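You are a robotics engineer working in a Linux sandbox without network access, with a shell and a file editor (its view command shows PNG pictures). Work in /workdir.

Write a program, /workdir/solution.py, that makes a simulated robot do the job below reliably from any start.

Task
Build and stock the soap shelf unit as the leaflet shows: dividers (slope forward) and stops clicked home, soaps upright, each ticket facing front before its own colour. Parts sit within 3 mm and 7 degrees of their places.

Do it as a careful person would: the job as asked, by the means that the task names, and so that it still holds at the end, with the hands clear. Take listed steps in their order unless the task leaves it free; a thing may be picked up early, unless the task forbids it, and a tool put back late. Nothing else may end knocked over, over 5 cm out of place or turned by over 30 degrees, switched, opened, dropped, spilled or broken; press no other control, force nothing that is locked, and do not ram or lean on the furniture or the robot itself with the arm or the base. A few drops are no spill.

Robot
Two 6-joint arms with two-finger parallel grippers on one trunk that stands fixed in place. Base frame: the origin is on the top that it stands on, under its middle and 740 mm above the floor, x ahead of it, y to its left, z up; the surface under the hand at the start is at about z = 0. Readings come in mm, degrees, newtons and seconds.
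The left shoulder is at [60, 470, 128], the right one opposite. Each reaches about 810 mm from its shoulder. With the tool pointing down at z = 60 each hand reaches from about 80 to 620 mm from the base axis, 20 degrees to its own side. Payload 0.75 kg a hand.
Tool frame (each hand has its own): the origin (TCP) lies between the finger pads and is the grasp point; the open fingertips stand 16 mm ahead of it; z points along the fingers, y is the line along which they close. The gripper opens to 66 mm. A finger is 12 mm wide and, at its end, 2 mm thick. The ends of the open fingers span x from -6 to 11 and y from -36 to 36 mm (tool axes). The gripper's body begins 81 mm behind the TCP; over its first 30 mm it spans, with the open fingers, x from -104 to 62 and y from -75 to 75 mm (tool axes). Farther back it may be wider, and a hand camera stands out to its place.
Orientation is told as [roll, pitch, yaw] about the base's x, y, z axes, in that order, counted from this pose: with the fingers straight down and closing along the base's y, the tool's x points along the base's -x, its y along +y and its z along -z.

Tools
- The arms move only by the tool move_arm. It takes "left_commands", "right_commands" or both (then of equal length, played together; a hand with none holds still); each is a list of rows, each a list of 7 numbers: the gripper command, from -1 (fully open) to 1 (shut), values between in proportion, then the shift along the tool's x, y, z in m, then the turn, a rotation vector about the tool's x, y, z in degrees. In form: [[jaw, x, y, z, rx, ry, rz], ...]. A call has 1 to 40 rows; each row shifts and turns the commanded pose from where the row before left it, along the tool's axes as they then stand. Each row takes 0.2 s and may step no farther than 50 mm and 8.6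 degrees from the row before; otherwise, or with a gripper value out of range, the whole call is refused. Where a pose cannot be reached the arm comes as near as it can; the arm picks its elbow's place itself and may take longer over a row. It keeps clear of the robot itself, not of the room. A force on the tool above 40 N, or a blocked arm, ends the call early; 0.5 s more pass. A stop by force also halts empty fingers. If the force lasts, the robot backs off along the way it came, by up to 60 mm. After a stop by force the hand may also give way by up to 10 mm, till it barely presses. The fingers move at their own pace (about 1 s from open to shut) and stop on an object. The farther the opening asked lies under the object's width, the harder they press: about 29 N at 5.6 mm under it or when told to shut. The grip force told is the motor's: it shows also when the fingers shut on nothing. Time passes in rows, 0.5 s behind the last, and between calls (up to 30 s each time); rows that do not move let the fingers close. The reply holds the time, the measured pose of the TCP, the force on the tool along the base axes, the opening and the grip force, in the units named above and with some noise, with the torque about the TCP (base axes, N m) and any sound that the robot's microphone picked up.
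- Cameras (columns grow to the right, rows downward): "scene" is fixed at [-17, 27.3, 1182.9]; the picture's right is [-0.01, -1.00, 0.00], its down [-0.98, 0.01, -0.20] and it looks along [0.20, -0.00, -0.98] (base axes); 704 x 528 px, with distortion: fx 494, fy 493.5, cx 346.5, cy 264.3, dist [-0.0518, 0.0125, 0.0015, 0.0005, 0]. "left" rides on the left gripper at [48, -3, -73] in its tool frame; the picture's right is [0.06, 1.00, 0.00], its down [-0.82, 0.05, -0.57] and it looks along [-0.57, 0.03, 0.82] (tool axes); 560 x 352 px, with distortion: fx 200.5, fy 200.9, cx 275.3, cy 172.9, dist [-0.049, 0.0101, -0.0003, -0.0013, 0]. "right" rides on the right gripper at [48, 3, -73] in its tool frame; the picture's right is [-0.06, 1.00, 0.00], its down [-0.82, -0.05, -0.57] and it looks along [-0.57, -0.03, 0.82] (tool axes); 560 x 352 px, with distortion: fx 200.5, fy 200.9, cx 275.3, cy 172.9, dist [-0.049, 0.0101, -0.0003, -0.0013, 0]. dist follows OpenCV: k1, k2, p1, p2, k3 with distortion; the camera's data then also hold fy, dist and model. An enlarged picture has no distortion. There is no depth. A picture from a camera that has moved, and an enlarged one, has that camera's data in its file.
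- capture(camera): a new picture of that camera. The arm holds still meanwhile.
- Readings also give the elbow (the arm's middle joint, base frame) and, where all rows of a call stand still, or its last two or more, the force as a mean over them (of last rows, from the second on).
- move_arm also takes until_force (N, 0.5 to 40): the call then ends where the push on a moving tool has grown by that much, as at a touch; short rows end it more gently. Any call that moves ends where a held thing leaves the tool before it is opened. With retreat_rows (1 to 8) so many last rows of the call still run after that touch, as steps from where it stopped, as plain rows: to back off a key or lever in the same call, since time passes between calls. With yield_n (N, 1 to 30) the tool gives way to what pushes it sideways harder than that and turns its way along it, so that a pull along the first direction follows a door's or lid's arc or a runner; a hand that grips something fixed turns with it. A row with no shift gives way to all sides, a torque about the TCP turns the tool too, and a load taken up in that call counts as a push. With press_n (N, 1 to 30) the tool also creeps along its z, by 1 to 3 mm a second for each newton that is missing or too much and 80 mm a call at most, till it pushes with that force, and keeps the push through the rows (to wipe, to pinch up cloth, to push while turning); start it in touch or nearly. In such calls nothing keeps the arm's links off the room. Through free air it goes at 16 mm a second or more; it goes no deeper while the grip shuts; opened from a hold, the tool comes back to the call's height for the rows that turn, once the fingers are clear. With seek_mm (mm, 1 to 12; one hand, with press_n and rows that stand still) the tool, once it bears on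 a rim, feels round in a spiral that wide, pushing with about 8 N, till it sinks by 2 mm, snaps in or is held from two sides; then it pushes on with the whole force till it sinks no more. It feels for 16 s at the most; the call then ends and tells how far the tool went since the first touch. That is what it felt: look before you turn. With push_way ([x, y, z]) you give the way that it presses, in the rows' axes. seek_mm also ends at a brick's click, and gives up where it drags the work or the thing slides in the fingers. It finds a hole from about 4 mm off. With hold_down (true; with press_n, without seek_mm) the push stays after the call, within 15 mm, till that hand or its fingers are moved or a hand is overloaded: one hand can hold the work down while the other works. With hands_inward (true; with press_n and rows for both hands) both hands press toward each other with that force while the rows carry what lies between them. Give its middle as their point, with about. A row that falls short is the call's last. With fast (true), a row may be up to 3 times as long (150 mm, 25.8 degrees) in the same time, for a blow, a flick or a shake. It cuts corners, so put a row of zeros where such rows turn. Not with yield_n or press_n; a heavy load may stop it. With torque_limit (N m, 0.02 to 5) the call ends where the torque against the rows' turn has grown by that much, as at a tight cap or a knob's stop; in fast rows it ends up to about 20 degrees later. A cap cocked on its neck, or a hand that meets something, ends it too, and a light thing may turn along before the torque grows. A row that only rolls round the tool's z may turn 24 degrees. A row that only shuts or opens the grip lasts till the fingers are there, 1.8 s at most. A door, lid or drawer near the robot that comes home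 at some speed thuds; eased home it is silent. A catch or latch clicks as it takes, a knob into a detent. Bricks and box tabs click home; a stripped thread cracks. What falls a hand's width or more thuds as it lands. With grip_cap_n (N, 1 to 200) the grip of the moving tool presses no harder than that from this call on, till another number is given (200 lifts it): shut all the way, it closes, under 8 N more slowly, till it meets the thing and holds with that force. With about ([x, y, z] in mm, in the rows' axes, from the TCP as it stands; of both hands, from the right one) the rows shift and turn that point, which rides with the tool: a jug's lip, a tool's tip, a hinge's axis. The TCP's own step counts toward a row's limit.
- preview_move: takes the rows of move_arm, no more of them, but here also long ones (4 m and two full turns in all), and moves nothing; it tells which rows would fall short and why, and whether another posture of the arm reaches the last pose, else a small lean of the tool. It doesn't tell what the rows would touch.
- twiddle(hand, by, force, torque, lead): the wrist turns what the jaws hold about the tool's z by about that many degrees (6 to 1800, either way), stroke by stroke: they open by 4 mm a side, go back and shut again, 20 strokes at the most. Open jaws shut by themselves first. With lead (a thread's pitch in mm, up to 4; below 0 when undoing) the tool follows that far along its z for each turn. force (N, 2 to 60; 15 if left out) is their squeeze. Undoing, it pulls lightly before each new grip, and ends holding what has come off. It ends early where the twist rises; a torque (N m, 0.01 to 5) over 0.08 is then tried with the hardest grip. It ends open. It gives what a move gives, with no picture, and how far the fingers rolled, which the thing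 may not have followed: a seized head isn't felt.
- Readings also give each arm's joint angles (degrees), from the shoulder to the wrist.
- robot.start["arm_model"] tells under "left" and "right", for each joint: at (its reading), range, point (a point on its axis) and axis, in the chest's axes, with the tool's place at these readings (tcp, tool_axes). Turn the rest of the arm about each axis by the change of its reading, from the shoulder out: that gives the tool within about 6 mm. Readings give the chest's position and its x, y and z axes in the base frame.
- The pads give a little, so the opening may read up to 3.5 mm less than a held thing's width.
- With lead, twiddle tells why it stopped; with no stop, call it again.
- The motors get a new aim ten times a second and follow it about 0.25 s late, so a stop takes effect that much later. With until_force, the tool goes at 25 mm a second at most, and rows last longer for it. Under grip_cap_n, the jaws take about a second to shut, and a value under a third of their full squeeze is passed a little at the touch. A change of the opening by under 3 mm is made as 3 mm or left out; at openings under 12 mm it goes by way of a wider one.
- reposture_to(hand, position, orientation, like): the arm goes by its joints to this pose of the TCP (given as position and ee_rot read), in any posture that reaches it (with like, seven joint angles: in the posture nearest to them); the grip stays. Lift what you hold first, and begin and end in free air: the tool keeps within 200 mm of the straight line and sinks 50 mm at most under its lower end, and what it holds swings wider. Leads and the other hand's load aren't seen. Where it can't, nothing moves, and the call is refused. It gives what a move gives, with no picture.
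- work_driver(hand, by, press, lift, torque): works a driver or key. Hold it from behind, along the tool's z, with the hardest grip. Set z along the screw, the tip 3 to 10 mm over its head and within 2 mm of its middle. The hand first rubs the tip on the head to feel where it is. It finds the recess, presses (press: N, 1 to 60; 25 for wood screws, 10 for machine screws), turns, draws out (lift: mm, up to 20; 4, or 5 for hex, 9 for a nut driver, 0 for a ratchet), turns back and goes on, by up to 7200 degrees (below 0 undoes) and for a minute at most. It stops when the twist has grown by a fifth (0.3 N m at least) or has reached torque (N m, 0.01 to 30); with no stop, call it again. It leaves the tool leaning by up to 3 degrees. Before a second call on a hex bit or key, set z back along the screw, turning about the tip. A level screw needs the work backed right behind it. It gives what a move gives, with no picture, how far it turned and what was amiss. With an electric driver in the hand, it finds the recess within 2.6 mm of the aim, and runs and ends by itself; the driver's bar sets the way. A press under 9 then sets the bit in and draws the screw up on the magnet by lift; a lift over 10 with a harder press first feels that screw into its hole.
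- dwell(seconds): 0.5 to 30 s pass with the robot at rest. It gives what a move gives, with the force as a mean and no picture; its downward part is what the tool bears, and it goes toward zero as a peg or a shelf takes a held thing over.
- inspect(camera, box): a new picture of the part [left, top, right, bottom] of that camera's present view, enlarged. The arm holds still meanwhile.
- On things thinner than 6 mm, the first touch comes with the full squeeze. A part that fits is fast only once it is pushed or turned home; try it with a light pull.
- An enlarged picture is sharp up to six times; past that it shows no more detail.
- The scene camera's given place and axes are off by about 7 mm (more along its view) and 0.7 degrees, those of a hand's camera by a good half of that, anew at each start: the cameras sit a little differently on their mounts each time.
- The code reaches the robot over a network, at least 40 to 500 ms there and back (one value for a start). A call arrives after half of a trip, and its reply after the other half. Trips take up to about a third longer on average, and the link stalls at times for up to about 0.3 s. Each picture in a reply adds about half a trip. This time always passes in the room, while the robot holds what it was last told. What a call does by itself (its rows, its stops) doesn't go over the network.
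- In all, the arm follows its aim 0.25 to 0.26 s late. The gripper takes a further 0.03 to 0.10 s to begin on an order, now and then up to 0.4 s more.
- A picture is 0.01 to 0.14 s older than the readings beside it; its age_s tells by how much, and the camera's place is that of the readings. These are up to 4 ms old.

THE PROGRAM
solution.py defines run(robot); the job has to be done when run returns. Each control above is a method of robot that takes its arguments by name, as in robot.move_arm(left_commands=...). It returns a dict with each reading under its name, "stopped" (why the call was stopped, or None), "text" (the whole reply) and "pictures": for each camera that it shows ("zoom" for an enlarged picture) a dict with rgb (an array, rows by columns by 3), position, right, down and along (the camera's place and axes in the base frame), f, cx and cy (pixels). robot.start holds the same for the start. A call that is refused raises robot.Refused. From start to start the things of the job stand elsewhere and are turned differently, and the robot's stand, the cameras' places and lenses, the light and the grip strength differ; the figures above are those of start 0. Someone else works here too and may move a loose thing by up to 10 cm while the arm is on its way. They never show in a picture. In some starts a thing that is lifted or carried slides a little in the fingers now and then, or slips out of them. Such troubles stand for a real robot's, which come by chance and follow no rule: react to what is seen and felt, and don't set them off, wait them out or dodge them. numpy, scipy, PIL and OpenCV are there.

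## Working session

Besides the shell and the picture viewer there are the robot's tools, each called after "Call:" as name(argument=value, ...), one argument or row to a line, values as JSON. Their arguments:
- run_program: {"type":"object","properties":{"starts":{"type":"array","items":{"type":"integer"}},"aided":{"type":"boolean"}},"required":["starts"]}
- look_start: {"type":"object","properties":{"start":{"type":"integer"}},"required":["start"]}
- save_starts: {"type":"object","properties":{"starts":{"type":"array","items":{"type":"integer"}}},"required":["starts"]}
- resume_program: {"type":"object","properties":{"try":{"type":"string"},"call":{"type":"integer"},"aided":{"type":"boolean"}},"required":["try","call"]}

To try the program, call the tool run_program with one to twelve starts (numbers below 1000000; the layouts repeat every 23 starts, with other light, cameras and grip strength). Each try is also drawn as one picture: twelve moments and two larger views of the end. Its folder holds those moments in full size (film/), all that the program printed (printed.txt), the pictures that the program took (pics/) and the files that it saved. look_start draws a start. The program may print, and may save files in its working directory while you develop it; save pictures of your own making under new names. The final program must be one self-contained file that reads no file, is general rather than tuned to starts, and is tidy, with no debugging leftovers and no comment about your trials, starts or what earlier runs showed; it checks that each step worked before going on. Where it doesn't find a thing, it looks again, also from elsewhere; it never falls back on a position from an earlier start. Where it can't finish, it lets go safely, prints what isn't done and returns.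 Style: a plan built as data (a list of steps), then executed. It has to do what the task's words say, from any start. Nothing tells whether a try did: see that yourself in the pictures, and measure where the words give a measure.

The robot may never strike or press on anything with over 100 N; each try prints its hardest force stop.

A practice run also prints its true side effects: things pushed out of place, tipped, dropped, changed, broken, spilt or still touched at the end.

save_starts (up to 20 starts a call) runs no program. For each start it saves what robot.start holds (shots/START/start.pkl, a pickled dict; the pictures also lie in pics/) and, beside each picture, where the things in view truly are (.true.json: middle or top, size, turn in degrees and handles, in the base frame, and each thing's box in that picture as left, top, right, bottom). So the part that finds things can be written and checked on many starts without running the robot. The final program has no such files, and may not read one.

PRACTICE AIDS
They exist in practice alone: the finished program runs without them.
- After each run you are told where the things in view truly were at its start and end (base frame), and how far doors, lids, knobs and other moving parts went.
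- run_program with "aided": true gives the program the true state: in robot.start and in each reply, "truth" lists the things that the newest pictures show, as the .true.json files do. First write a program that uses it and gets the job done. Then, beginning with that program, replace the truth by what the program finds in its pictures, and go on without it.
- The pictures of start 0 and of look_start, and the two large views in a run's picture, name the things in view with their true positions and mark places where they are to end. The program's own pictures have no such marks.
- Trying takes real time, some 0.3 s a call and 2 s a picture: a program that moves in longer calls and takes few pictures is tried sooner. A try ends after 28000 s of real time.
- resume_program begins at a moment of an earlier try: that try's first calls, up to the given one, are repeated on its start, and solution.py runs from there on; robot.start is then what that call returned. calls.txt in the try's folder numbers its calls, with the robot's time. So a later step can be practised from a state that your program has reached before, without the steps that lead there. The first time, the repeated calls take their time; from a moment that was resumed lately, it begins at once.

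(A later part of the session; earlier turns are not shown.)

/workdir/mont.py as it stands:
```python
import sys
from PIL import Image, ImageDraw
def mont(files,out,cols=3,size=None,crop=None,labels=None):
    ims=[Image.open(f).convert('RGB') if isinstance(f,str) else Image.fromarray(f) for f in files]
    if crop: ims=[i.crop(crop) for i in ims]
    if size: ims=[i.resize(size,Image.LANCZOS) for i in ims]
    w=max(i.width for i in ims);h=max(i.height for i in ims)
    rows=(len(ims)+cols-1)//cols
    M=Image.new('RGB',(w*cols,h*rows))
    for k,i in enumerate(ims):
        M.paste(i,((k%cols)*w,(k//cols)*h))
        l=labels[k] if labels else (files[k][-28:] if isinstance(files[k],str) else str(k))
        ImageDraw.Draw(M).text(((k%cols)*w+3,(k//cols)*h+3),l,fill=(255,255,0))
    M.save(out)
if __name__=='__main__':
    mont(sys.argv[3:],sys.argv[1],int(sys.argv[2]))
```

View /workdir/m1.png

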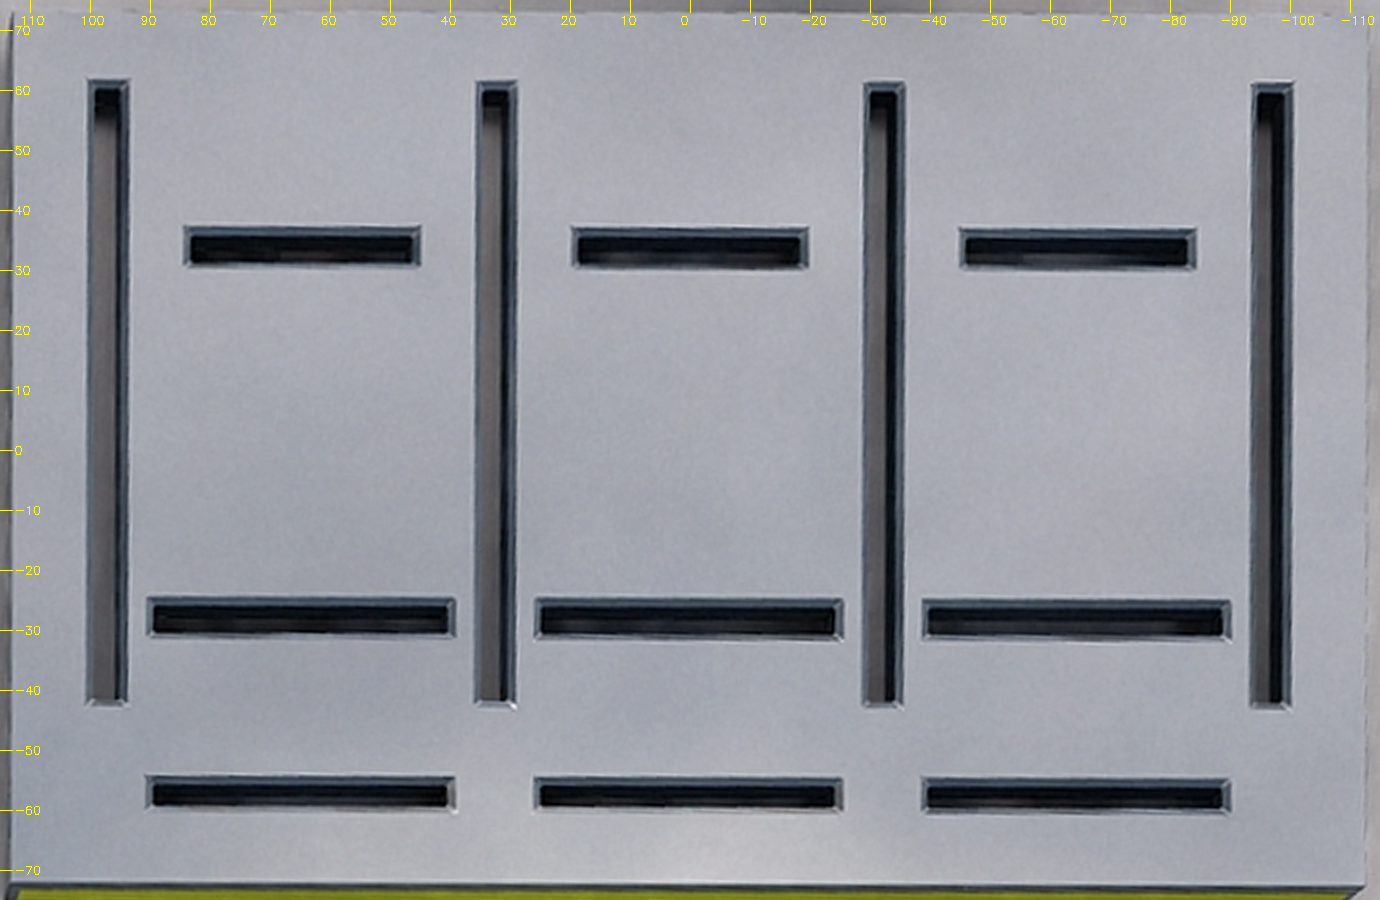

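```bash
cd /workdir; python3 - <<'E'
from dev import *
for i in range(20):
    s=pickle.load(open(f'shots/{i}/start.pkl','rb'))
    p=s['pictures'];d=p['scene']
    def mount(h):
        from scipy.spatial.transform import Rotation as Rot
        R=Rot.from_euler('xyz',s[h+'_ee_rot'],degrees=True).as_matrix()@np.diag([-1.,1,-1])
        return np.round(R.T@(np.array(p[h]['position'])-s[h+'_position'])), np.round(R.T@p[h]['along'],2), round(p[h]['f']),p[h]['rgb'].shape[:2]
    print(i,np.round(d['position']),d['along'],round(d['f']),d['rgb'].shape[:2],np.round(s['left_position']),np.round(s['right_position']),s['arm_model']['left']['point'][1],s['arm_model']['right']['point'][1],s['chest position'][2],*mount('left'))
E
```

```text
0 [ -17.   27. 1183.] [ 0.2  -0.   -0.98] 494 (528, 704) [396. 470. 283.] [ 306. -385.  288.] [60.0, 470.0, 0.0] [60.0, -470.0, 0.0] 127.8 [ 47.  -2. -73.] [-0.57  0.03  0.82] 200 (352, 560)
1 [ -44. -255.  988.] [ 0.27  0.35 -0.9 ] 573 (528, 704) [276. 223. 301.] [290.   4. 214.] [60.0, 470.0, 0.0] [60.0, -470.0, 0.0] 127.8 [ 48.  -3. -73.] [-0.57  0.03  0.82] 200 (352, 560)
2 [  60. -361. 1017.] [ 0.18  0.34 -0.92] 540 (528, 704) [334. 121. 214.] [ 327. -136.  214.] [60.0, 470.0, 0.0] [60.0, -470.0, 0.0] 128.0 [ 48.  -3. -73.] [-0.57  0.03  0.82] 200 (352, 560)
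3 [  94. -171. 1002.] [ 0.08  0.08 -0.99] 459 (528, 704) [346.  73. 213.] [ 392. -287.  237.] [60.0, 470.0, 0.0] [60.0, -470.0, 0.0] 128.0 [ 48.  -3. -73.] [-0.57  0.03  0.82] 200 (352, 560)
4 [   4.   51. 1066.] [ 0.17 -0.12 -0.98] 550 (528, 704) [304. 182. 280.] [ 333. -123.  257.] [60.0, 470.0, 0.0] [60.0, -470.0, 0.0] 127.9 [ 47.  -3. -73.] [-0.57  0.04  0.82] 200 (352, 560)
5 [   4. -120. 1051.] [ 0.23  0.1  -0.97] 535 (528, 704) [296. 195. 276.] [290. -16. 213.] [60.0, 470.0, 0.0] [60.0, -470.0, 0.0] 128.0 [ 48.  -3. -73.] [-0.57  0.04  0.82] 200 (352, 560)
6 [  -8. -189. 1059.] [ 0.16  0.14 -0.98] 430 (528, 704) [374. 188. 215.] [ 322. -149.  242.] [60.0, 470.0, 0.0] [60.0, -470.0, 0.0] 127.9 [ 47.  -3. -73.] [-0.57  0.03  0.82] 200 (352, 560)
7 [ -48. -120. 1017.] [ 0.35  0.04 -0.94] 671 (528, 704) [298. 192. 289.] [343. -88. 213.] [60.0, 470.0, 0.0] [60.0, -470.0, 0.0] 128.2 [ 48.  -3. -73.] [-0.57  0.04  0.82] 200 (352, 560)
8 [ -76.    0. 1017.] [ 0.33  0.02 -0.94] 564 (528, 704) [347. 234. 260.] [352. -36. 212.] [60.0, 470.0, 0.0] [60.0, -470.0, 0.0] 128.1 [ 48.  -3. -73.] [-0.57  0.04  0.82] 200 (352, 560)
9 [ -74.   93. 1043.] [ 0.33 -0.12 -0.94] 575 (528, 704) [371. 194. 215.] [341. -95. 237.] [60.0, 470.0, 0.0] [60.0, -470.0, 0.0] 128.0 [ 48.  -3. -73.] [-0.57  0.03  0.82] 200 (352, 560)
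10 [  77. -103. 1062.] [ 0.15  0.13 -0.98] 540 (528, 704) [330. 258. 259.] [ 339. -102.  214.] [60.0, 470.0, 0.0] [60.0, -470.0, 0.0] 128.1 [ 47.  -3. -73.] [-0.57  0.04  0.82] 200 (352, 560)
11 [  -5.  -94. 1087.] [ 0.18  0.03 -0.98] 446 (528, 704) [292. 202. 306.] [347. -68. 213.] [60.0, 470.0, 0.0] [60.0, -470.0, 0.0] 127.9 [ 48.  -3. -73.] [-0.57  0.03  0.82] 200 (352, 560)
12 [  88. -392. 1003.] [ 0.18  0.37 -0.91] 519 (528, 704) [339. 106. 246.] [ 374. -188.  215.] [60.0, 470.0, 0.0] [60.0, -470.0, 0.0] 127.8 [ 48.  -3. -73.] [-0.57  0.03  0.82] 200 (352, 560)
13 [  88. -374.  995.] [ 0.15  0.28 -0.95] 444 (528, 704) [344.  86. 213.] [ 275. -224.  307.] [60.0, 470.0, 0.0] [60.0, -470.0, 0.0] 127.9 [ 48.  -3. -73.] [-0.57  0.03  0.82] 200 (352, 560)
14 [ -36. -512. 1282.] [ 0.19  0.33 -0.92] 671 (528, 704) [331. 127. 215.] [ 300. -188.  300.] [60.0, 470.0, 0.0] [60.0, -470.0, 0.0] 127.9 [ 48.  -3. -73.] [-0.57  0.03  0.82] 200 (352, 560)
15 [  49. -126. 1080.] [ 0.12  0.06 -0.99] 390 (528, 704) [341. 243. 267.] [ 339. -104.  214.] [60.0, 470.0, 0.0] [60.0, -470.0, 0.0] 128.1 [ 48.  -3. -73.] [-0.58  0.03  0.82] 200 (352, 560)
16 [ -94.  114. 1326.] [ 0.26 -0.1  -0.96] 671 (528, 704) [305. 182. 244.] [342. -91. 214.] [60.0, 470.0, 0.0] [60.0, -470.0, 0.0] 128.0 [ 48.  -3. -73.] [-0.57  0.03  0.82] 200 (352, 560)
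17 [  53. -128. 1017.] [ 0.29  0.12 -0.95] 579 (528, 704) [322. 148. 236.] [ 329. -131.  215.] [60.0, 470.0, 0.0] [60.0, -470.0, 0.0] 127.9 [ 47.  -2. -73.] [-0.57  0.03  0.82] 200 (352, 560)
18 [  75. -239. 1054.] [ 0.14  0.21 -0.97] 555 (528, 704) [364. 208. 215.] [ 324. -143.  215.] [60.0, 470.0, 0.0] [60.0, -470.0, 0.0] 128.1 [ 48.  -3. -73.] [-0.58  0.03  0.82] 200 (352, 560)
19 [  -6.  -99. 1030.] [ 0.28  0.2  -0.94] 589 (528, 704) [279. 219. 305.] [351. -49. 213.] [60.0, 470.0, 0.0] [60.0, -470.0, 0.0] 128.0 [ 47.  -3. -73.] [-0.57  0.04  0.82] 200 (352, 560)
```

```bash
mkdir -p /workdir/src; cd /workdir; cat > src/a_geometry.py <<'E'
import math
from dataclasses import dataclass, field

import cv2
import numpy as np
from scipy.optimize import least_squares
from scipy.spatial import ConvexHull
from scipy.spatial.transform import Rotation


# ---------------------------------------------------------------- geometry (mm, degrees)

def turn(axis, degrees):
    """Rotation matrix about the coordinate axis 0, 1 or 2."""
    c, s = math.cos(math.radians(degrees)), math.sin(math.radians(degrees))
    i, j = (axis + 1) % 3, (axis + 2) % 3
    m = np.eye(3)
    m[i, i], m[i, j], m[j, i], m[j, j] = c, -s, s, c
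    return m


def frame(position=(0, 0, 0), rotation=None):
    t = np.eye(4)
    t[:3, 3] = position
    if rotation is not None:
        t[:3, :3] = rotation
    return t


def flat(x, y, yaw=0.0, z=0.0):
    return frame((x, y, z), turn(2, yaw))


def inverse(t):
    return frame(-t[:3, :3].T @ t[:3, 3], t[:3, :3].T)


def apply(t, points):
    return np.asarray(points, float) @ t[:3, :3].T + t[:3, 3]


def twist(six):
    """Frame from a shift and a rotation vector."""
    return frame(six[:3], cv2.Rodrigues(np.radians(np.asarray(six[3:], float)))[0])


def untwist(t):
    return np.r_[t[:3, 3], Rotation.from_matrix(t[:3, :3]).as_rotvec(degrees=True)]


def shifted(t, offset):
    return frame(t[:3, 3] + offset, t[:3, :3])


def yaw_of(t):
    return math.degrees(math.atan2(t[1, 0], t[0, 0]))


def wrap(degrees, period=360.0):
    return (degrees + period / 2) % period - period / 2


def unit(v):
    return v / np.maximum(np.linalg.norm(v, axis=-1, keepdims=True), 1e-9)


def between(a, b, share):
    step = untwist(inverse(a) @ b)
    return a @ twist(step * share)


DOWN = np.diag([-1.0, 1.0, -1.0])


# ---------------------------------------------------------------- arm kinematics

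UPPER_ARM = np.array([60.0, 0.0, 300.0])
FOREARM = 300.0
HAND = 200.0
JOINT_AXES = (2, 1, 1, 2, 1, 2)
JOINT_LOW = np.array([-172.0, -100.0, 4.0, -172.0, -102.0, -172.0])
JOINT_HIGH = np.array([172.0, 68.0, 174.0, 172.0, 123.0, 172.0])


def chain(shoulder, q):
    """Tool frame, joint points and joint axes for the joint angles q."""
    links = (None, UPPER_ARM, (0, 0, FOREARM), None, (0, 0, HAND), None)
    rotation, point = np.eye(3), np.array(shoulder, float)
    points, axes = [], []
    for axis, angle, link in zip(JOINT_AXES, q, links):
        points.append(point)
        axes.append(rotation[:, axis])
        rotation = rotation @ turn(axis, angle)
        if link is not None:
            point = point + rotation @ link
    return frame(point, rotation), np.array(points), np.array(axes)


def joints_for(shoulder, tool):
    """Joint angles (elbow up, wrist unflipped) of a tool frame, or None out of reach."""
    wrist = tool[:3, 3] - HAND * tool[:3, 2] - shoulder
    upper, span = np.linalg.norm(UPPER_ARM), np.linalg.norm(wrist)
    bend = (span ** 2 - upper ** 2 - FOREARM ** 2) / (2 * upper * FOREARM)
    if abs(bend) > 1:
        return None
    bend = math.acos(bend)
    crook = math.atan2(UPPER_ARM[0], UPPER_ARM[2])
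    lean = math.atan2(math.hypot(wrist[0], wrist[1]), wrist[2])
    lean -= math.atan2(FOREARM * math.sin(bend), upper + FOREARM * math.cos(bend))
    q = np.degrees([math.atan2(wrist[1], wrist[0]), lean - crook, bend + crook])
    m = (turn(2, q[0]) @ turn(1, q[1] + q[2])).T @ tool[:3, :3]
    hand = (math.atan2(m[1, 2], m[0, 2]), math.acos(np.clip(m[2, 2], -1, 1)), math.atan2(m[2, 1], -m[2, 0]))
    return np.r_[q, np.degrees(hand)]
E
cat > build.py <<'E'
import glob,sys
def build(extra=(),out='solution.py',skip=()):
    fs=[f for f in sorted(glob.glob('/workdir/src/*.py')) if not any(s in f for s in skip)]+list(extra)
    open('/workdir/'+out,'w').write('\n\n'.join(open(f).read().strip('\n')+'\n' for f in fs))
if __name__=='__main__':
    build(out='lib.py')
    build(sys.argv[1:])
E
python3 build.py; python3 - <<'E'
from dev import *; from lib import *
L=pickle.load(open('runs/003_start0/log.pkl','rb'))
for r in [L[0],L[10],L[-7],L[-3]]:
  if 'time' in r:
    for h,s in(('left',1),('right',-1)):
        T=frame(r[h+'_position'],Rotation.from_euler('xyz',r[h+'_ee_rot'],degrees=True).as_matrix()@DOWN)
        sh=np.array([60,470*s,128.]);q=joints_for(sh,T);print(h,q,r[h+'_joint angles'],np.abs(chain(sh,q)[0]-T).max().round(5))
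E
```

```text
left [ -0.14  -3.13  83.24   0.1  100.6   -0.22] [0.2, -3.0, 0.0, 83.2, -0.1, 100.5, 0.2] 0.0
right [ 55.78   7.86 101.33  -0.33  71.45  55.88] [55.8, 8.0, 0.0, 101.3, -0.3, 71.4, 55.8] 0.0
left [ -0.14  -3.17  83.22   0.1  100.55  -0.22] [0.2, -3.1, 0.0, 83.2, -0.1, 100.6, 0.2] 0.0
right [ 55.24   8.65 100.02  -0.29  71.38  55.23] [55.2, 8.7, 0.0, 100.0, -0.3, 71.3, 55.1] 0.0
left [-55.16  13.55  91.9    0.79  75.48 -55.47] [55.2, 13.7, 0.0, 91.8, -0.8, 75.5, 55.4] 0.0
right [ 37.92 -14.6  111.52  -0.31  83.82  37.85] [37.9, -14.5, 0.0, 111.5, -0.3, 83.8, 37.7] 0.0
left [-66.01  10.33 100.37   1.07  69.85  23.13] [66.0, 10.4, 0.0, 100.3, -1.1, 69.8, -23.1] 0.0
right [ 37.89 -14.69 111.62  -0.31  83.81  37.83] [37.9, -14.6, 0.0, 111.6, -0.2, 83.8, 37.7] 0.0
```

```bash
cd /workdir; cat > src/b_picture.py <<'E'
# ---------------------------------------------------------------- pictures

class Picture:
    """A picture with its lens and its camera's frame as read."""

    def __init__(self, data):
        self.rgb = np.ascontiguousarray(data["rgb"], dtype=np.uint8)
        axes = np.array([data["right"], data["down"], data["along"]], float).T
        self.pose = frame(data["position"], Rotation.from_matrix(axes).as_matrix())
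        self.focal = np.array([data["f"], data.get("fy", data["f"])], float)
        self.centre = np.array([data["cx"], data["cy"]], float)
        self.lens = np.array(data.get("dist", np.zeros(5)), float)
        self.size = np.array(self.rgb.shape[1::-1])
        self.tones = tones_of(self.rgb)

    def project(self, points):
        """Pixels of points given in the camera's frame."""
        depth = np.maximum(points[..., 2], 1e-3)
        x, y = np.clip(points[..., 0] / depth, -3, 3), np.clip(points[..., 1] / depth, -3, 3)
        k1, k2, p1, p2, k3 = self.lens
        r = x * x + y * y
        swell = 1 + r * (k1 + r * (k2 + r * k3))
        bent = (x * swell + 2 * p1 * x * y + p2 * (r + 2 * x * x), y * swell + 2 * p2 * x * y + p1 * (r + 2 * y * y))
        return np.stack(bent, -1) * self.focal + self.centre

    def rays(self, pixels):
        """Directions, in the camera's frame, of pixels."""
        pixels = np.asarray(pixels, float)
        rays = np.concatenate([(pixels - self.centre) / self.focal, np.ones(pixels.shape[:-1] + (1,))], -1)
        for _ in range(8 if self.lens.any() else 0):
            rays[..., :2] += (pixels - self.project(rays)) / self.focal
        return rays

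    def holds(self, pixels, margin=2.0):
        return np.all((pixels >= margin) & (pixels <= self.size - 1 - margin), -1)

    def sample(self, pixels, image=None):
        """Values of an image (the tones by default) at pixels of any array shape."""
        image = self.tones if image is None else image
        spots = np.asarray(pixels, np.float32).reshape(-1, 2)
        padded = np.zeros((-(-len(spots) // 512) * 512 or 512, 2), np.float32)
        padded[:len(spots)] = spots
        found = cv2.remap(image, padded.reshape(-1, 512, 2), None, cv2.INTER_LINEAR, borderMode=cv2.BORDER_REPLICATE)
        return found.reshape((-1,) + image.shape[2:])[:len(spots)].reshape(np.shape(pixels)[:-1] + image.shape[2:])


def tones_of(rgb):
    """Log brightness and two colour channels (warm, green) that shading hardly changes."""
    r, g, b = np.moveaxis(rgb.astype(np.float32) + 8, -1, 0)
    total = r + g + b
    return np.dstack([np.log(total / 3), 3 * (r - b) / total, 3 * (g - (r + b) / 2) / total])


@dataclass
class Grid:
    """A level grid of cells in some frame: rows run along x, columns along y."""
    low: tuple
    high: tuple
    step: float

    def points(self, z):
        x, y = (np.arange(a, b + 1e-6, self.step) for a, b in zip(self.low, self.high))
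        x, y = np.meshgrid(x, y, indexing="ij")
        return np.dstack([x, y, np.full_like(x, z)])

    def place(self, row, column):
        return self.low[0] + row * self.step, self.low[1] + column * self.step


def from_above(picture, camera, grid, z, image=None):
    """The picture laid on a level plane, and the cells that it covers."""
    points = apply(inverse(camera), grid.points(z))
    pixels = picture.project(points)
    return picture.sample(pixels, image), picture.holds(pixels) & (points[..., 2] > 10)


def best_match(image, grid, pattern, yaws, reach):
    """Score and level frame at which a pattern (a function of x, y) agrees best with a laid-out image."""
    half = int(reach / grid.step)
    offsets = np.arange(-half, half + 1) * grid.step
    x, y = np.meshgrid(offsets, offsets, indexing="ij")
    padded = cv2.copyMakeBorder(image.astype(np.float32), half, half, half, half, cv2.BORDER_CONSTANT, value=0)
    best = (-np.inf, None)
    for yaw in yaws:
        c, s = math.cos(math.radians(yaw)), math.sin(math.radians(yaw))
        scores = cv2.matchTemplate(padded, pattern(c * x + s * y, c * y - s * x).astype(np.float32), cv2.TM_CCORR)
        row, column = np.unravel_index(np.argmax(scores), scores.shape)
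        if scores[row, column] > best[0]:
            best = (float(scores[row, column]), flat(*grid.place(row, column), yaw))
    return best
E
cat > /tmp/t1.py <<'E'
import sys; sys.path.insert(0,'/workdir')
from dev import *; from lib import *
import time
SL=[(9.4,y,103,7) for y in(96,32,-32,-96)]+[(x,y,w,l) for x,w,l in((33.7,7,39),(-28,7,51),(-57,6,51)) for y in(64,0,-64)]
def pat(x,y):
    m=np.zeros(x.shape,bool)
    for a,b,w,l in SL: m|=(abs(x-a)<w/2-.5)&(abs(y-b)<l/2-.5)
    o=(abs(x)<70)&(abs(y)<110)&~m
    return m/m.sum()-o/o.sum()
G=Grid((50,-500),(600,500),2)
out={}
for i in range(20):
    s=pickle.load(open(f'/workdir/shots/{i}/start.pkl','rb'));p=Picture(s['pictures']['scene'])
    t=time.time()
    im,ok=from_above(p,p.pose,G,16)
    L=im[...,0];d=np.clip(cv2.morphologyEx(L,cv2.MORPH_BLACKHAT,np.ones((7,7))),0,.6)*ok
    sc,T=best_match(d,G,pat,np.arange(-30,31,2),135)
    th=json.load(open(f'/workdir/shots/{i}/pics/000_scene.true.json'))['things']
    g=[x for x in th if x['name']=='green price ticket'][0]
    out[i]=(T,g)
    print(i,round(sc,2),T[:2,3],round(yaw_of(T)),'rack',g['centre'][:2],g['yaw']+90,round(time.time()-t,1))
pickle.dump(out,open('/workdir/coarse.pkl','wb'))
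E
python3 build.py; python3 /tmp/t1.py
```

```text
0 0.49 [ 298. -146.] 0 rack [132.0, 97.0] 3.0 0.1
1 0.54 [286.  -6.] 0 rack [145.0, 277.0] -9.0 0.1
2 0.4 [290. -84.] 0 rack [199.0, 173.0] 1.0 0.1
3 0.5 [ 282. -152.] 0 rack [184.0, 89.0] 8.0 0.1
4 0.5 [282. -56.] 0 rack [204.0, 184.0] 6.0 0.1
5 0.46 [296.  -4.] 0 rack [155.0, 255.0] 3.0 0.1
6 0.48 [272. -66.] 0 rack [190.0, 225.0] -5.0 0.1
7 0.52 [286. -62.] 0 rack [230.0, 183.0] 10.0 0.1
8 0.49 [284. -54.] 0 rack [158.0, 225.0] 1.0 0.1
9 0.48 [290. -60.] 0 rack [235.0, 199.0] 2.0 0.1
10 0.49 [268. -62.] 0 rack [169.0, 204.0] 5.0 0.1
11 0.5 [296. -40.] 0 rack [218.0, 184.0] 5.0 0.1
12 0.52 [284. -50.] 0 rack [206.0, 180.0] 9.0 0.1
13 0.36 [ 302. -108.] 0 rack [230.0, 127.0] 6.0 0.1
14 0.46 [298. -76.] 0 rack [192.0, 165.0] -6.0 0.1
15 0.48 [288. -32.] 0 rack [237.0, 201.0] 2.0 0.1
16 0.51 [288. -52.] 0 rack [198.0, 177.0] 1.0 0.1
17 0.49 [264. -46.] 0 rack [233.0, 210.0] -7.0 0.1
18 0.48 [276. -40.] 0 rack [133.0, 192.0] 7.0 0.1
19 0.51 [288.   2.] 0 rack [143.0, 255.0] 1.0 0.1
```

```bash
cd /workdir; cat > /tmp/t2.py <<'E'
import sys; sys.path.insert(0,'/workdir')
from dev import *; from lib import *
C=pickle.load(open('/workdir/coarse.pkl','rb'))
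SH={'L':np.array([60,470,128.]),'R':np.array([60,-470,128.])}
def need(h,src,dst,zt,offs,span=592):
    best=None
    for tilt in sorted(range(-60,61,2),key=abs):
      for off in offs:
        ok=True
        for T,lift in((src,50),(dst,65)):
            # part frame: x thickness, y length
            d=T[:3,:3]@np.array([0,math.sin(math.radians(tilt)),-math.cos(math.radians(tilt))])
            w=apply(T,[0,off,zt+lift])-200*d
            if np.linalg.norm(w-SH[h])>span: ok=False
        if ok: return tilt
    return 99
for i,(P,g) in C.items():
    R=flat(*g['centre'][:2],g['yaw']+90)
    s=f'{i:2d} D:'
    for k in range(4):
        # leftmost slot gets the farthest divider
        src=R@flat(238-36*k,0,0);dst=P@flat(9.4,96-64*k,90)
        s+=' %3d/%3d'%tuple(need(h,src,dst,56,(-25,0)) for h in 'LR')
    for nm,xr,xp,zt in(('F',40,-28,34),('B',85,33.7,58)):
        s+=f' {nm}:'
        for y in(64,0,-64):
            s+=' %3d/%3d'%tuple(need(h,R@flat(xr,y),P@flat(xp,y),zt,(0,)) for h in 'LR')
    s+=' T:'
    for a,b in((0,64),(-64,0),(64,-64)):
        s+=' %3d/%3d'%tuple(need(h,R@flat(0,a),P@flat(-57,b),34,(0,)) for h in 'LR')
    print(s.replace('99','--'))
E
python3 /tmp/t2.py
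```

```text
 0 D: -12/ 24  --/ 18  --/ 12  --/  8 F:  -8/ 22 -26/  4 -44/  0 B: -18/ 28 -36/ 10 -56/  0 T:  -6/  2 -22/  0 -42/ 20
 1 D:   0/ --   0/ --  -2/ -- -50/ 50 F:   0/ --   0/ 56  -4/ 34 B:   0/ --   0/ 58 -14/ 36 T:   0/ 56   0/ 34   0/ --
 2 D:   0/ -- -10/ --  --/ 42  --/ 36 F:   0/ 50  -8/ 30 -26/ 12 B:   0/ 58 -18/ 36 -36/ 18 T:   0/ 26  -6/  8 -22/ 46
 3 D: -12/ 44  --/ 32  --/ 24  --/ 16 F:  -8/ 24 -26/  6 -44/  0 B: -18/ 32 -36/ 14 -56/  0 T:  -6/  2 -24/  0 -42/ 20
 4 D:   0/ --   0/ -- -36/ 56  --/ 46 F:   0/ 58   0/ 36 -16/ 18 B:   0/ -- -10/ 44 -26/ 26 T:   0/ 30   0/ 12 -14/ 50
 5 D:   0/ --   0/ --  -2/ -- -48/ 60 F:   0/ --   0/ 54  -4/ 32 B:   0/ --   0/ -- -14/ 38 T:   0/ 50   0/ 28  -2/ --
 6 D:   0/ --   0/ -- -42/ 48  --/ 44 F:   0/ --   0/ 42 -18/ 24 B:   0/ -- -10/ 48 -28/ 28 T:   0/ 40   0/ 22 -16/ --
 7 D:   0/ --   0/ -- -42/ --  --/ 60 F:   0/ --  -2/ 40 -20/ 22 B:   0/ -- -12/ 54 -28/ 34 T:   0/ 34   0/ 16 -16/ 54
 8 D:   0/ --   0/ -- -34/ 52  --/ 46 F:   0/ --   0/ 42 -16/ 22 B:   0/ --  -8/ 48 -26/ 28 T:   0/ 38   0/ 20 -14/ --
 9 D:   0/ --   0/ -- -40/ --  --/ 52 F:   0/ --  -2/ 42 -18/ 24 B:   0/ -- -12/ 52 -28/ 32 T:   0/ 36   0/ 18 -16/ 60
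10 D:   0/ --   0/ -- -38/ 54  --/ 46 F:   0/ --   0/ 38 -18/ 20 B:   0/ --  -8/ 46 -26/ 26 T:   0/ 34   0/ 16 -14/ 56
11 D:   0/ --   0/ -- -26/ --  --/ 48 F:   0/ 60   0/ 36 -14/ 18 B:   0/ --  -6/ 46 -24/ 28 T:   0/ 32   0/ 14 -12/ 52
12 D:   0/ --   0/ -- -30/ --  --/ 50 F:   0/ 58   0/ 36 -16/ 18 B:   0/ --  -8/ 46 -26/ 28 T:   0/ 30   0/ 12 -12/ 50
13 D:   0/ -- -30/ --  --/ 42  --/ 32 F:   0/ 40 -16/ 22 -34/  4 B:  -8/ 50 -26/ 30 -44/ 14 T:   0/ 16 -12/  0 -30/ 34
14 D:   0/ --  -8/ 42 -58/ 30  --/ 26 F:   0/ 44  -6/ 24 -24/  6 B:   0/ 48 -16/ 30 -34/ 12 T:   0/ 22  -4/  4 -22/ 42
15 D:   0/ --   0/ -- -18/ --  --/ 54 F:   0/ --   0/ 42 -10/ 24 B:   0/ --  -4/ 52 -20/ 32 T:   0/ 38   0/ 20  -8/ --
16 D:   0/ --   0/ -- -34/ 44  --/ 36 F:   0/ 52   0/ 30 -16/ 12 B:   0/ 60  -8/ 38 -26/ 20 T:   0/ 28   0/ 10 -14/ 46
17 D:   0/ --   0/ -- -24/ 48  --/ 44 F:   0/ --   0/ 42 -12/ 22 B:   0/ --  -4/ 46 -22/ 28 T:   0/ 38   0/ 20 -10/ --
18 D:   0/ --   0/ -- -22/ 46  --/ 38 F:   0/ 54   0/ 32 -12/ 14 B:   0/ --  -4/ 40 -22/ 22 T:   0/ 28   0/ 10 -10/ 48
19 D:   0/ --   0/ --   0/ -- -42/ 54 F:   0/ --   0/ 52  -2/ 30 B:   0/ --   0/ 58 -12/ 36 T:   0/ 48   0/ 28   0/ --
```

```bash
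cd /workdir; df -h /workdir | tail -1; cat > /tmp/t3.py <<'E'
import sys; sys.path.insert(0,'/workdir')
from dev import *; from lib import *
L=[r for r in pickle.load(open('runs/003_start0/log.pkl','rb')) if 'time' in r]
cm=[(280,120)]*4+[(280+d,120) for d in (1,2,3,4,5,6,8,10,9,8,7,6,5,4,2,0)]+[(280,120-d) for d in (1,2,3,4,5,6,8,10,9,8,7,6,5,4,2,0)]+[(280,60)]*3+[(280,150)]
sh=np.array([60,-470,128.]);h='right'
for (x,z),r in list(zip(cm,L))[::2]+[(cm[-1],L[len(cm)-1])]:
    T=frame(r[h+'_position'],Rotation.from_euler('xyz',r[h+'_ee_rot'],degrees=True).as_matrix()@DOWN)
    q=joints_for(sh,T);qc=joints_for(sh,frame((x,-150,z),DOWN))
    _,pts,ax=chain(sh,q)
    tau=-(np.cross(ax,T[:3,3]-pts)@r[h+'_ft_force']/1000+ax@r[h+'_ft_torque'])
    print(x,z,q,qc-q,tau)
E
python3 /tmp/t3.py
```

```text
/dev/vda        252G  1.4G   80G   2% /
280 120 [ 55.78   7.86 101.33  -0.33  71.45  55.88] [-0.29  0.71 -1.29  0.33 -0.06 -0.39] [ 0.12 -0.88 -4.11 -0.   -2.6   0.01]
280 120 [ 55.84   8.09 101.12  -0.32  71.07  55.94] [-0.35  0.48 -1.07  0.32  0.32 -0.45] [ 0.13 -0.82 -2.93  0.14 -1.83  0.  ]
281 120 [ 55.83   8.17 100.94  -0.27  71.08  55.81] [-0.46  0.49 -1.03  0.27  0.35 -0.44] [-0.54 -0.76 -4.01 -0.25 -2.42 -0.04]
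283 120 [ 55.49   8.51 100.44  -0.29  71.1   55.49] [-0.37  0.36 -0.82  0.29  0.4  -0.36] [-0.28 -0.91 -3.46 -0.1  -1.76 -0.02]
285 120 [ 55.24   8.65 100.02  -0.29  71.38  55.23] [-0.35  0.42 -0.67  0.29  0.21 -0.34] [-0.29 -0.79 -4.08 -0.16 -2.18 -0.06]
288 120 [54.79  9.09 99.42 -0.29 71.54 54.79] [-0.26  0.29 -0.49  0.29  0.16 -0.26] [-0.54 -1.33 -4.48 -0.21 -2.22 -0.  ]
289 120 [54.53  9.24 99.16 -0.29 71.65 54.52] [-0.12  0.24 -0.38  0.29  0.09 -0.11] [-0.03 -0.47 -2.54 -0.12 -1.38 -0.  ]
287 120 [54.53  9.26 99.12 -0.29 71.66 54.52] [ 0.12  0.01 -0.06  0.29 -0.    0.13] [-0.06  0.46 -0.52 -0.16 -0.65 -0.04]
285 120 [54.76  9.34 99.05 -0.35 71.73 54.87] [ 0.12 -0.27  0.29  0.35 -0.15  0.01] [ 0.02  1.19  2.19 -0.04  0.93  0.  ]
282 120 [55.16  9.31 99.22 -0.33 71.74 55.16] [ 0.09 -0.54  0.55  0.33 -0.27  0.08] [0.46 0.97 2.69 0.16 1.25 0.  ]
280 119 [55.41  9.32 99.79 -0.39 71.6  55.43] [ 0.09 -0.7   0.37  0.39 -0.39  0.06] [ 0.45  0.72  2.82  0.13  1.36 -0.01]
280 117 [55.53  9.32 99.88 -0.39 71.16 55.56] [-0.04 -0.57  0.52  0.39 -0.31 -0.07] [ 0.34  1.02  2.74  0.06  1.15 -0.05]
280 115 [ 55.56   9.29 100.15  -0.33  70.83  55.57] [-0.07 -0.42  0.48  0.33 -0.33 -0.08] [0.64 1.03 2.76 0.29 1.13 0.02]
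280 112 [ 55.54   9.27 100.61  -0.38  70.11  55.58] [-0.05 -0.21  0.37  0.38 -0.15 -0.08] [0.54 1.43 2.58 0.21 0.82 0.  ]
280 111 [ 55.64   9.31 101.02  -0.36  69.8   55.66] [-0.14 -0.18  0.07  0.36 -0.02 -0.17] [ 0.06  0.58  0.11  0.01 -0.17 -0.  ]
280 113 [ 55.64   9.29 101.1   -0.33  69.89  55.66] [-0.15 -0.29 -0.23  0.33  0.25 -0.16] [ 0.12 -0.12 -0.22  0.06  0.13  0.02]
280 115 [ 55.6    9.3  101.05  -0.33  70.29  55.61] [-0.11 -0.43 -0.41  0.33  0.2  -0.12] [-0.01 -1.54 -2.74 -0.07 -0.86 -0.02]
280 118 [ 55.68   9.27 100.82  -0.42  70.85  55.72] [-0.19 -0.58 -0.54  0.42  0.19 -0.23] [ 0.08 -2.01 -3.44 -0.05 -1.16 -0.03]
280 60 [ 55.43  12.36 106.09  -0.4   61.19  55.52] [ 0.06  0.76  0.03  0.4  -0.43 -0.03] [-0.26  1.7   1.72 -0.23  0.21 -0.07]
280 60 [ 55.31  12.69 106.37  -0.35  60.85  55.28] [ 0.18  0.44 -0.25  0.35 -0.09  0.21] [-0.44  0.35 -1.14 -0.2  -0.72 -0.01]
280 150 [55.44  8.31 96.72 -0.35 77.04 55.32] [ 0.05 -1.29 -0.56  0.35 -0.22  0.18] [-0.14 -2.7  -2.07 -0.08  0.14 -0.01]
```

```bash
cd /workdir; mkdir -p exp; cat > exp/rec.py <<'E'
import pickle as _pk
class Recorder:
    def __init__(self, robot):
        self._r = robot; self.start = robot.start; self.Refused = robot.Refused; self.log = []; self.tag = None
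        self._add('start', {}, robot.start)
    def _add(self, name, k, r):
        c = dict(r); c.pop('text', None) if name in ('capture', 'inspect') else None
        if isinstance(c.get('pictures'), dict):
            c['pictures'] = {n: {a: (cv2.imencode('.png', b)[1].tobytes() if a == 'rgb' else b) for a, b in p.items()} for n, p in c['pictures'].items()}
        self.log.append((name, k, c, self.tag))
    def __getattr__(self, name):
        f = getattr(self._r, name)
        def g(**k):
            r = f(**k); self._add(name, k, r); return r
        return g
    def save(self):
        _pk.dump(self.log, open('log.pkl', 'wb'))
E
cat >> dev.py <<'E'
import glob
def lastrun(n=1): return sorted(glob.glob('/workdir/runs/*'))[-n]
def loadlog(d):
    if isinstance(d,int): d=glob.glob('/workdir/runs/%03d_*'%d)[0]
    return pickle.load(open(d+'/log.pkl','rb'))
def picof(e,name=None):
    ps=e[2]['pictures'];p=dict(ps[name] if name else list(ps.values())[0])
    p['rgb']=cv2.imdecode(np.frombuffer(p['rgb'],np.uint8),1);return p
E
cat > exp/basic.py <<'E'
class Basic:
    def __init__(s,robot,h):
        s.robot=robot;s.h=h;s.sh=np.array([60,470 if h=='left' else -470,128.]);s.jaw=-1;s.read(robot.start);s.cmd=s.T.copy()
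    def read(s,r):
        s.r=r;s.T=frame(r[s.h+'_position'],Rotation.from_euler('xyz',r[s.h+'_ee_rot'],degrees=True).as_matrix()@DOWN)
    def rows(s,T,step=40,ang=8):
        d=untwist(inverse(s.cmd)@T);n=int(max(1,np.ceil(np.linalg.norm(d[:3])/step),np.ceil(np.linalg.norm(d[3:])/ang)))
        out=[];a=s.cmd;p=a
        for i in range(1,n+1):
            b=between(a,T,i/n);d=untwist(inverse(p)@b);out.append([float(s.jaw),*map(float,d[:3]/1000),*map(float,d[3:])]);p=b
        return out
    def go(s,T,jaw=None,wait=1,step=40,ang=8,**k):
        if jaw is not None:s.jaw=jaw
        r=s.robot.move_arm(**{s.h+'_commands':s.rows(T,step,ang)+[[s.jaw,0,0,0,0,0,0]]*wait},**k);s.cmd=T.copy();s.read(r)
        if r['stopped']:print('stopped',r['stopped'])
        return r
def tool(p,yaw=0,tilt=0,roll=0):
    return frame(p,turn(2,yaw)@turn(1,-tilt)@turn(0,roll)@DOWN)
SL=[(9.4,y,103,7) for y in(96,32,-32,-96)]+[(x,y,w,l) for x,w,l in((33.7,7,39),(-28,7,51),(-57,6,51)) for y in(64,0,-64)]
def coarse_plate(p):
    def pat(x,y):
        m=np.zeros(x.shape,bool)
        for a,b,w,l in SL: m|=(abs(x-a)<w/2-.5)&(abs(y-b)<l/2-.5)
        o=(abs(x)<70)&(abs(y)<110)&~m
        return m/m.sum()-o/o.sum()
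    G=Grid((50,-500),(600,500),2)
    im,ok=from_above(p,p.pose,G,16)
    d=np.clip(cv2.morphologyEx(im[...,0],cv2.MORPH_BLACKHAT,np.ones((7,7))),0,.6)*ok
    return best_match(d,G,pat,np.arange(-30,31,2),135)[1]
def boxof(p,pts,m=4):
    uv=p.project(apply(inverse(p.pose),pts));a=np.maximum(uv.min(0)-m,0);b=np.minimum(uv.max(0)+m,p.size)
    return [int(a[0]),int(a[1]),int(b[0]),int(b[1])]
E
cat > exp/e2.py <<'E'
def run(robot):
    robot=Recorder(robot)
    try: body(robot)
    finally: robot.save()
def body(robot):
    A={h:Basic(robot,h) for h in('left','right')}
    g=[x for x in robot.start['truth'] if x['name']=='green price ticket'][0]
    R=flat(*g['centre'][:2],g['yaw']+90)
    def park(h):
        s=1 if h=='left' else -1
        A[h].go(tool(A[h].T[:3,3]*[1,1,0]+[0,0,230]));A[h].go(tool((280,520*s,250),10*s))
    for h in A: park(h)
    robot.tag='scene'
    p=Picture(robot.capture(camera='scene')['pictures']['scene']);P=coarse_plate(p);print(P[:2,3])
    robot.inspect(camera='scene',box=boxof(p,apply(P,[[x,y,16] for x in(-85,85) for y in(-125,125)])))
    robot.inspect(camera='scene',box=boxof(p,apply(R,[[x,y,z] for x in(-30,280) for y in(-110,110) for z in (10,60)])))
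    robot.inspect(camera='scene',box=boxof(p,apply(R,[[x,y,z] for x in(-20,110) for y in(-100,100) for z in (10,60)])))
    robot.inspect(camera='scene',box=boxof(p,apply(R,[[x,y,z] for x in(120,270) for y in(-60,60) for z in (10,60)])))
    for h in A:
        a=A[h];s=1 if h=='left' else -1
        def view(T,tag,boxes=()):
            q=joints_for(a.sh,T)
            if q is None or q[2]<30: print('skip',tag);return
            a.go(T,wait=3);robot.tag=(tag,h);robot.capture(camera=h)
            for b in boxes: robot.inspect(camera=h,box=b)
        c=P[:3,3]
        a.go(tool((c[0],c[1]+s*100,200),-60*s))
        for dx,dy,z,yaw,tilt in[(0,60,170,-60,0),(10,50,110,0,0),(-20,30,110,-30,0),(0,30,110,-90,0),(0,0,110,-90,25),(0,-30,120,-90,35),(0,70,80,-90,0),(30,70,80,0,0),(30,70,130,0,25),(30,70,130,0,-15),(0,70,130,45,0),(-10,70,130,-150,0),(20,50,90,0,0)]:
            view(tool((c[0]+dx,c[1]+s*dy,z),yaw*s,tilt),'plate')
        for j in (-1,-.5,0,.5,.88,1):
            a.go(a.cmd,j,wait=3);robot.tag=('jaw',h,j);robot.capture(camera=h)
            if j in(-1,0,.88): robot.inspect(camera=h,box=[175,90,375,216])
        q0=joints_for(a.sh,a.cmd)
        for j in range(6):
            for d in (2,0,-2,0):
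                q=q0.copy();q[j]+=d*(1 if j<3 else 2)
                a.go(chain(a.sh,q)[0],wait=2)
                if d==0: robot.tag=('play',h,j);robot.capture(camera=h)
        a.go(shifted(a.cmd,(0,0,60)),-1)
        if h=='left':
            for x,y,z,yaw,tilt in[(150,0,150,-90,0),(130,0,90,-90,0),(130,0,90,0,0),(85,0,90,0,0),(85,-20,90,-90,0),(40,-20,90,-90,0),(40,-20,90,-45,0),(20,0,100,-180,0),(100,0,100,-180,0),(100,-30,100,90,0),(200,-20,100,-90,0),(200,-20,100,-30,0)]:
                a.go(R@tool((x,y,150),yaw,tilt))
                view(R@tool((x,y,z),yaw,tilt),'rack',[[140,0,420,176]])
                a.go(R@tool((x,y,150),yaw,tilt))
        park(h)
E
python3 build.py exp/rec.py exp/basic.py exp/e2.py
```

```text
(no output)
```

Call:
run_program(
  starts=[1,8],
  aided=true,
)

```text
start 1: the program ran to its end; ended at 275 s after 231 calls; force stops 0; side effects: none; picture: runs/004_start1/film.png
truly, at the start (base frame, mm): green price ticket middle [145.0, 277.0, 23.0], turned -99.0 degrees; green soap carton middle [372.0, -155.0, 42.0], turned -152.0 degrees; green soap carton middle [272.0, -240.0, 42.0], turned 15.0 degrees; pink price ticket middle [135.0, 213.0, 23.0], turned -99.0 degrees; pink soap carton middle [350.0, -274.0, 42.0], turned -23.0 degrees; pink soap carton middle [271.0, -327.0, 42.0], turned 103.0 degrees; orange price ticket middle [154.0, 340.0, 23.0], turned -99.0 degrees; orange soap carton middle [155.0, 89.0, 42.0], turned -106.0 degrees; orange soap carton middle [87.0, 9.0, 42.0], turned 77.0 degrees; divider middle [273.0, 257.0, 35.0], turned 171.0 degrees; divider middle [309.0, 251.0, 35.0], turned 171.0 degrees; divider middle [344.0, 246.0, 35.0], turned 171.0 degrees; divider middle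 [380.0, 240.0, 35.0], turned 171.0 degrees; front stop middle [194.0, 334.0, 23.0], turned -99.0 degrees; back stop middle [241.0, 326.0, 36.0], turned -99.0 degrees; front stop middle [184.0, 270.0, 23.0], turned -99.0 degrees
truly, at the end (base frame, mm): green price ticket middle [145.0, 277.0, 23.0], turned -99.0 degrees; green soap carton middle [372.0, -155.0, 42.0], turned -152.0 degrees; green soap carton middle [272.0, -240.0, 42.0], turned 15.0 degrees; pink price ticket middle [135.0, 213.0, 23.0], turned -99.0 degrees; pink soap carton middle [350.0, -274.0, 42.0], turned -23.0 degrees; pink soap carton middle [271.0, -327.0, 42.0], turned 103.0 degrees; orange price ticket middle [154.0, 340.0, 23.0], turned -99.0 degrees; orange soap carton middle [155.0, 89.0, 42.0], turned -106.0 degrees; orange soap carton middle [87.0, 9.0, 42.0], turned 77.0 degrees; divider middle [273.0, 257.0, 35.0], turned 171.0 degrees; divider middle [309.0, 251.0, 35.0], turned 171.0 degrees; divider middle [344.0, 246.0, 35.0], turned 171.0 degrees; divider middle [380.0, 240.0, 35.0], turned 171.0 degrees; front stop middle [194.0, 334.0, 23.0], turned -99.0 degrees; back stop middle [241.0, 326.0, 36.0], turned -99.0 degrees; front stop middle [184.0, 270.0, 23.0], turned -99.0 degrees
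[286.  -6.]

start 8: the program ran to its end; ended at 217 s after 231 calls; force stops 0; side effects: none; picture: runs/004_start8/film.png
truly, at the start (base frame, mm): green price ticket middle [158.0, 225.0, 23.0], turned -89.0 degrees; green soap carton middle [410.0, -113.0, 42.0], turned -118.0 degrees; green soap carton middle [270.0, -276.0, 42.0], turned -51.0 degrees; pink price ticket middle [159.0, 161.0, 23.0], turned -89.0 degrees; pink soap carton middle [406.0, 59.0, 42.0], turned -94.0 degrees; pink soap carton middle [390.0, -212.0, 42.0], turned 155.0 degrees; orange price ticket middle [156.0, 289.0, 23.0], turned -89.0 degrees; orange soap carton middle [114.0, 36.0, 42.0], turned -45.0 degrees; orange soap carton middle [492.0, -262.0, 42.0], turned -159.0 degrees; divider middle [288.0, 228.0, 35.0], turned -179.0 degrees; divider middle [323.0, 229.0, 35.0], turned -179.0 degrees; divider middle [359.0, 230.0, 35.0], turned -179.0 degrees; divider middle [395.0, 231.0, 35.0], turned -179.0 degrees; front stop middle [196.0, 290.0, 23.0], turned -89.0 degrees; back stop middle [244.0, 291.0, 36.0], turned -89.0 degrees; front stop middle [198.0, 226.0, 23.0], turned -89.0 degrees
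truly, at the end (base frame, mm): green price ticket middle [158.0, 225.0, 23.0], turned -89.0 degrees; green soap carton middle [410.0, -113.0, 42.0], turned -118.0 degrees; green soap carton middle [270.0, -276.0, 42.0], turned -51.0 degrees; pink price ticket middle [159.0, 161.0, 23.0], turned -89.0 degrees; pink soap carton middle [406.0, 59.0, 42.0], turned -94.0 degrees; pink soap carton middle [390.0, -212.0, 42.0], turned 155.0 degrees; orange price ticket middle [156.0, 289.0, 23.0], turned -89.0 degrees; orange soap carton middle [114.0, 36.0, 42.0], turned -45.0 degrees; orange soap carton middle [492.0, -262.0, 42.0], turned -159.0 degrees; divider middle [288.0, 228.0, 35.0], turned -179.0 degrees; divider middle [323.0, 229.0, 35.0], turned -179.0 degrees; divider middle [359.0, 230.0, 35.0], turned -179.0 degrees; divider middle [395.0, 231.0, 35.0], turned -179.0 degrees; front stop middle [196.0, 290.0, 23.0], turned -89.0 degrees; back stop middle [244.0, 291.0, 36.0], turned -89.0 degrees; front stop middle [198.0, 226.0, 23.0], turned -89.0 degrees
[284. -54.]
```

```bash
cd /workdir; ls runs
```

```text
002_start0
003_start0
004_start1
004_start8
```

```bash
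cd /workdir
python3 - <<'E'
from dev import *
L=loadlog('runs/004_start8')
E=[e for e in L if e[3]=='scene' and e[0] in('capture','inspect')]
mont([picof(e)['rgb'] for e in E[1:5]],'m1.png',2)
E=[e for e in L if e[3]==('rack','left') and e[0] in('inspect',)]
print(len(E))
mont([picof(e)['rgb'] for e in E[:12]],'m2.png',3)
E
```

```text
12
```

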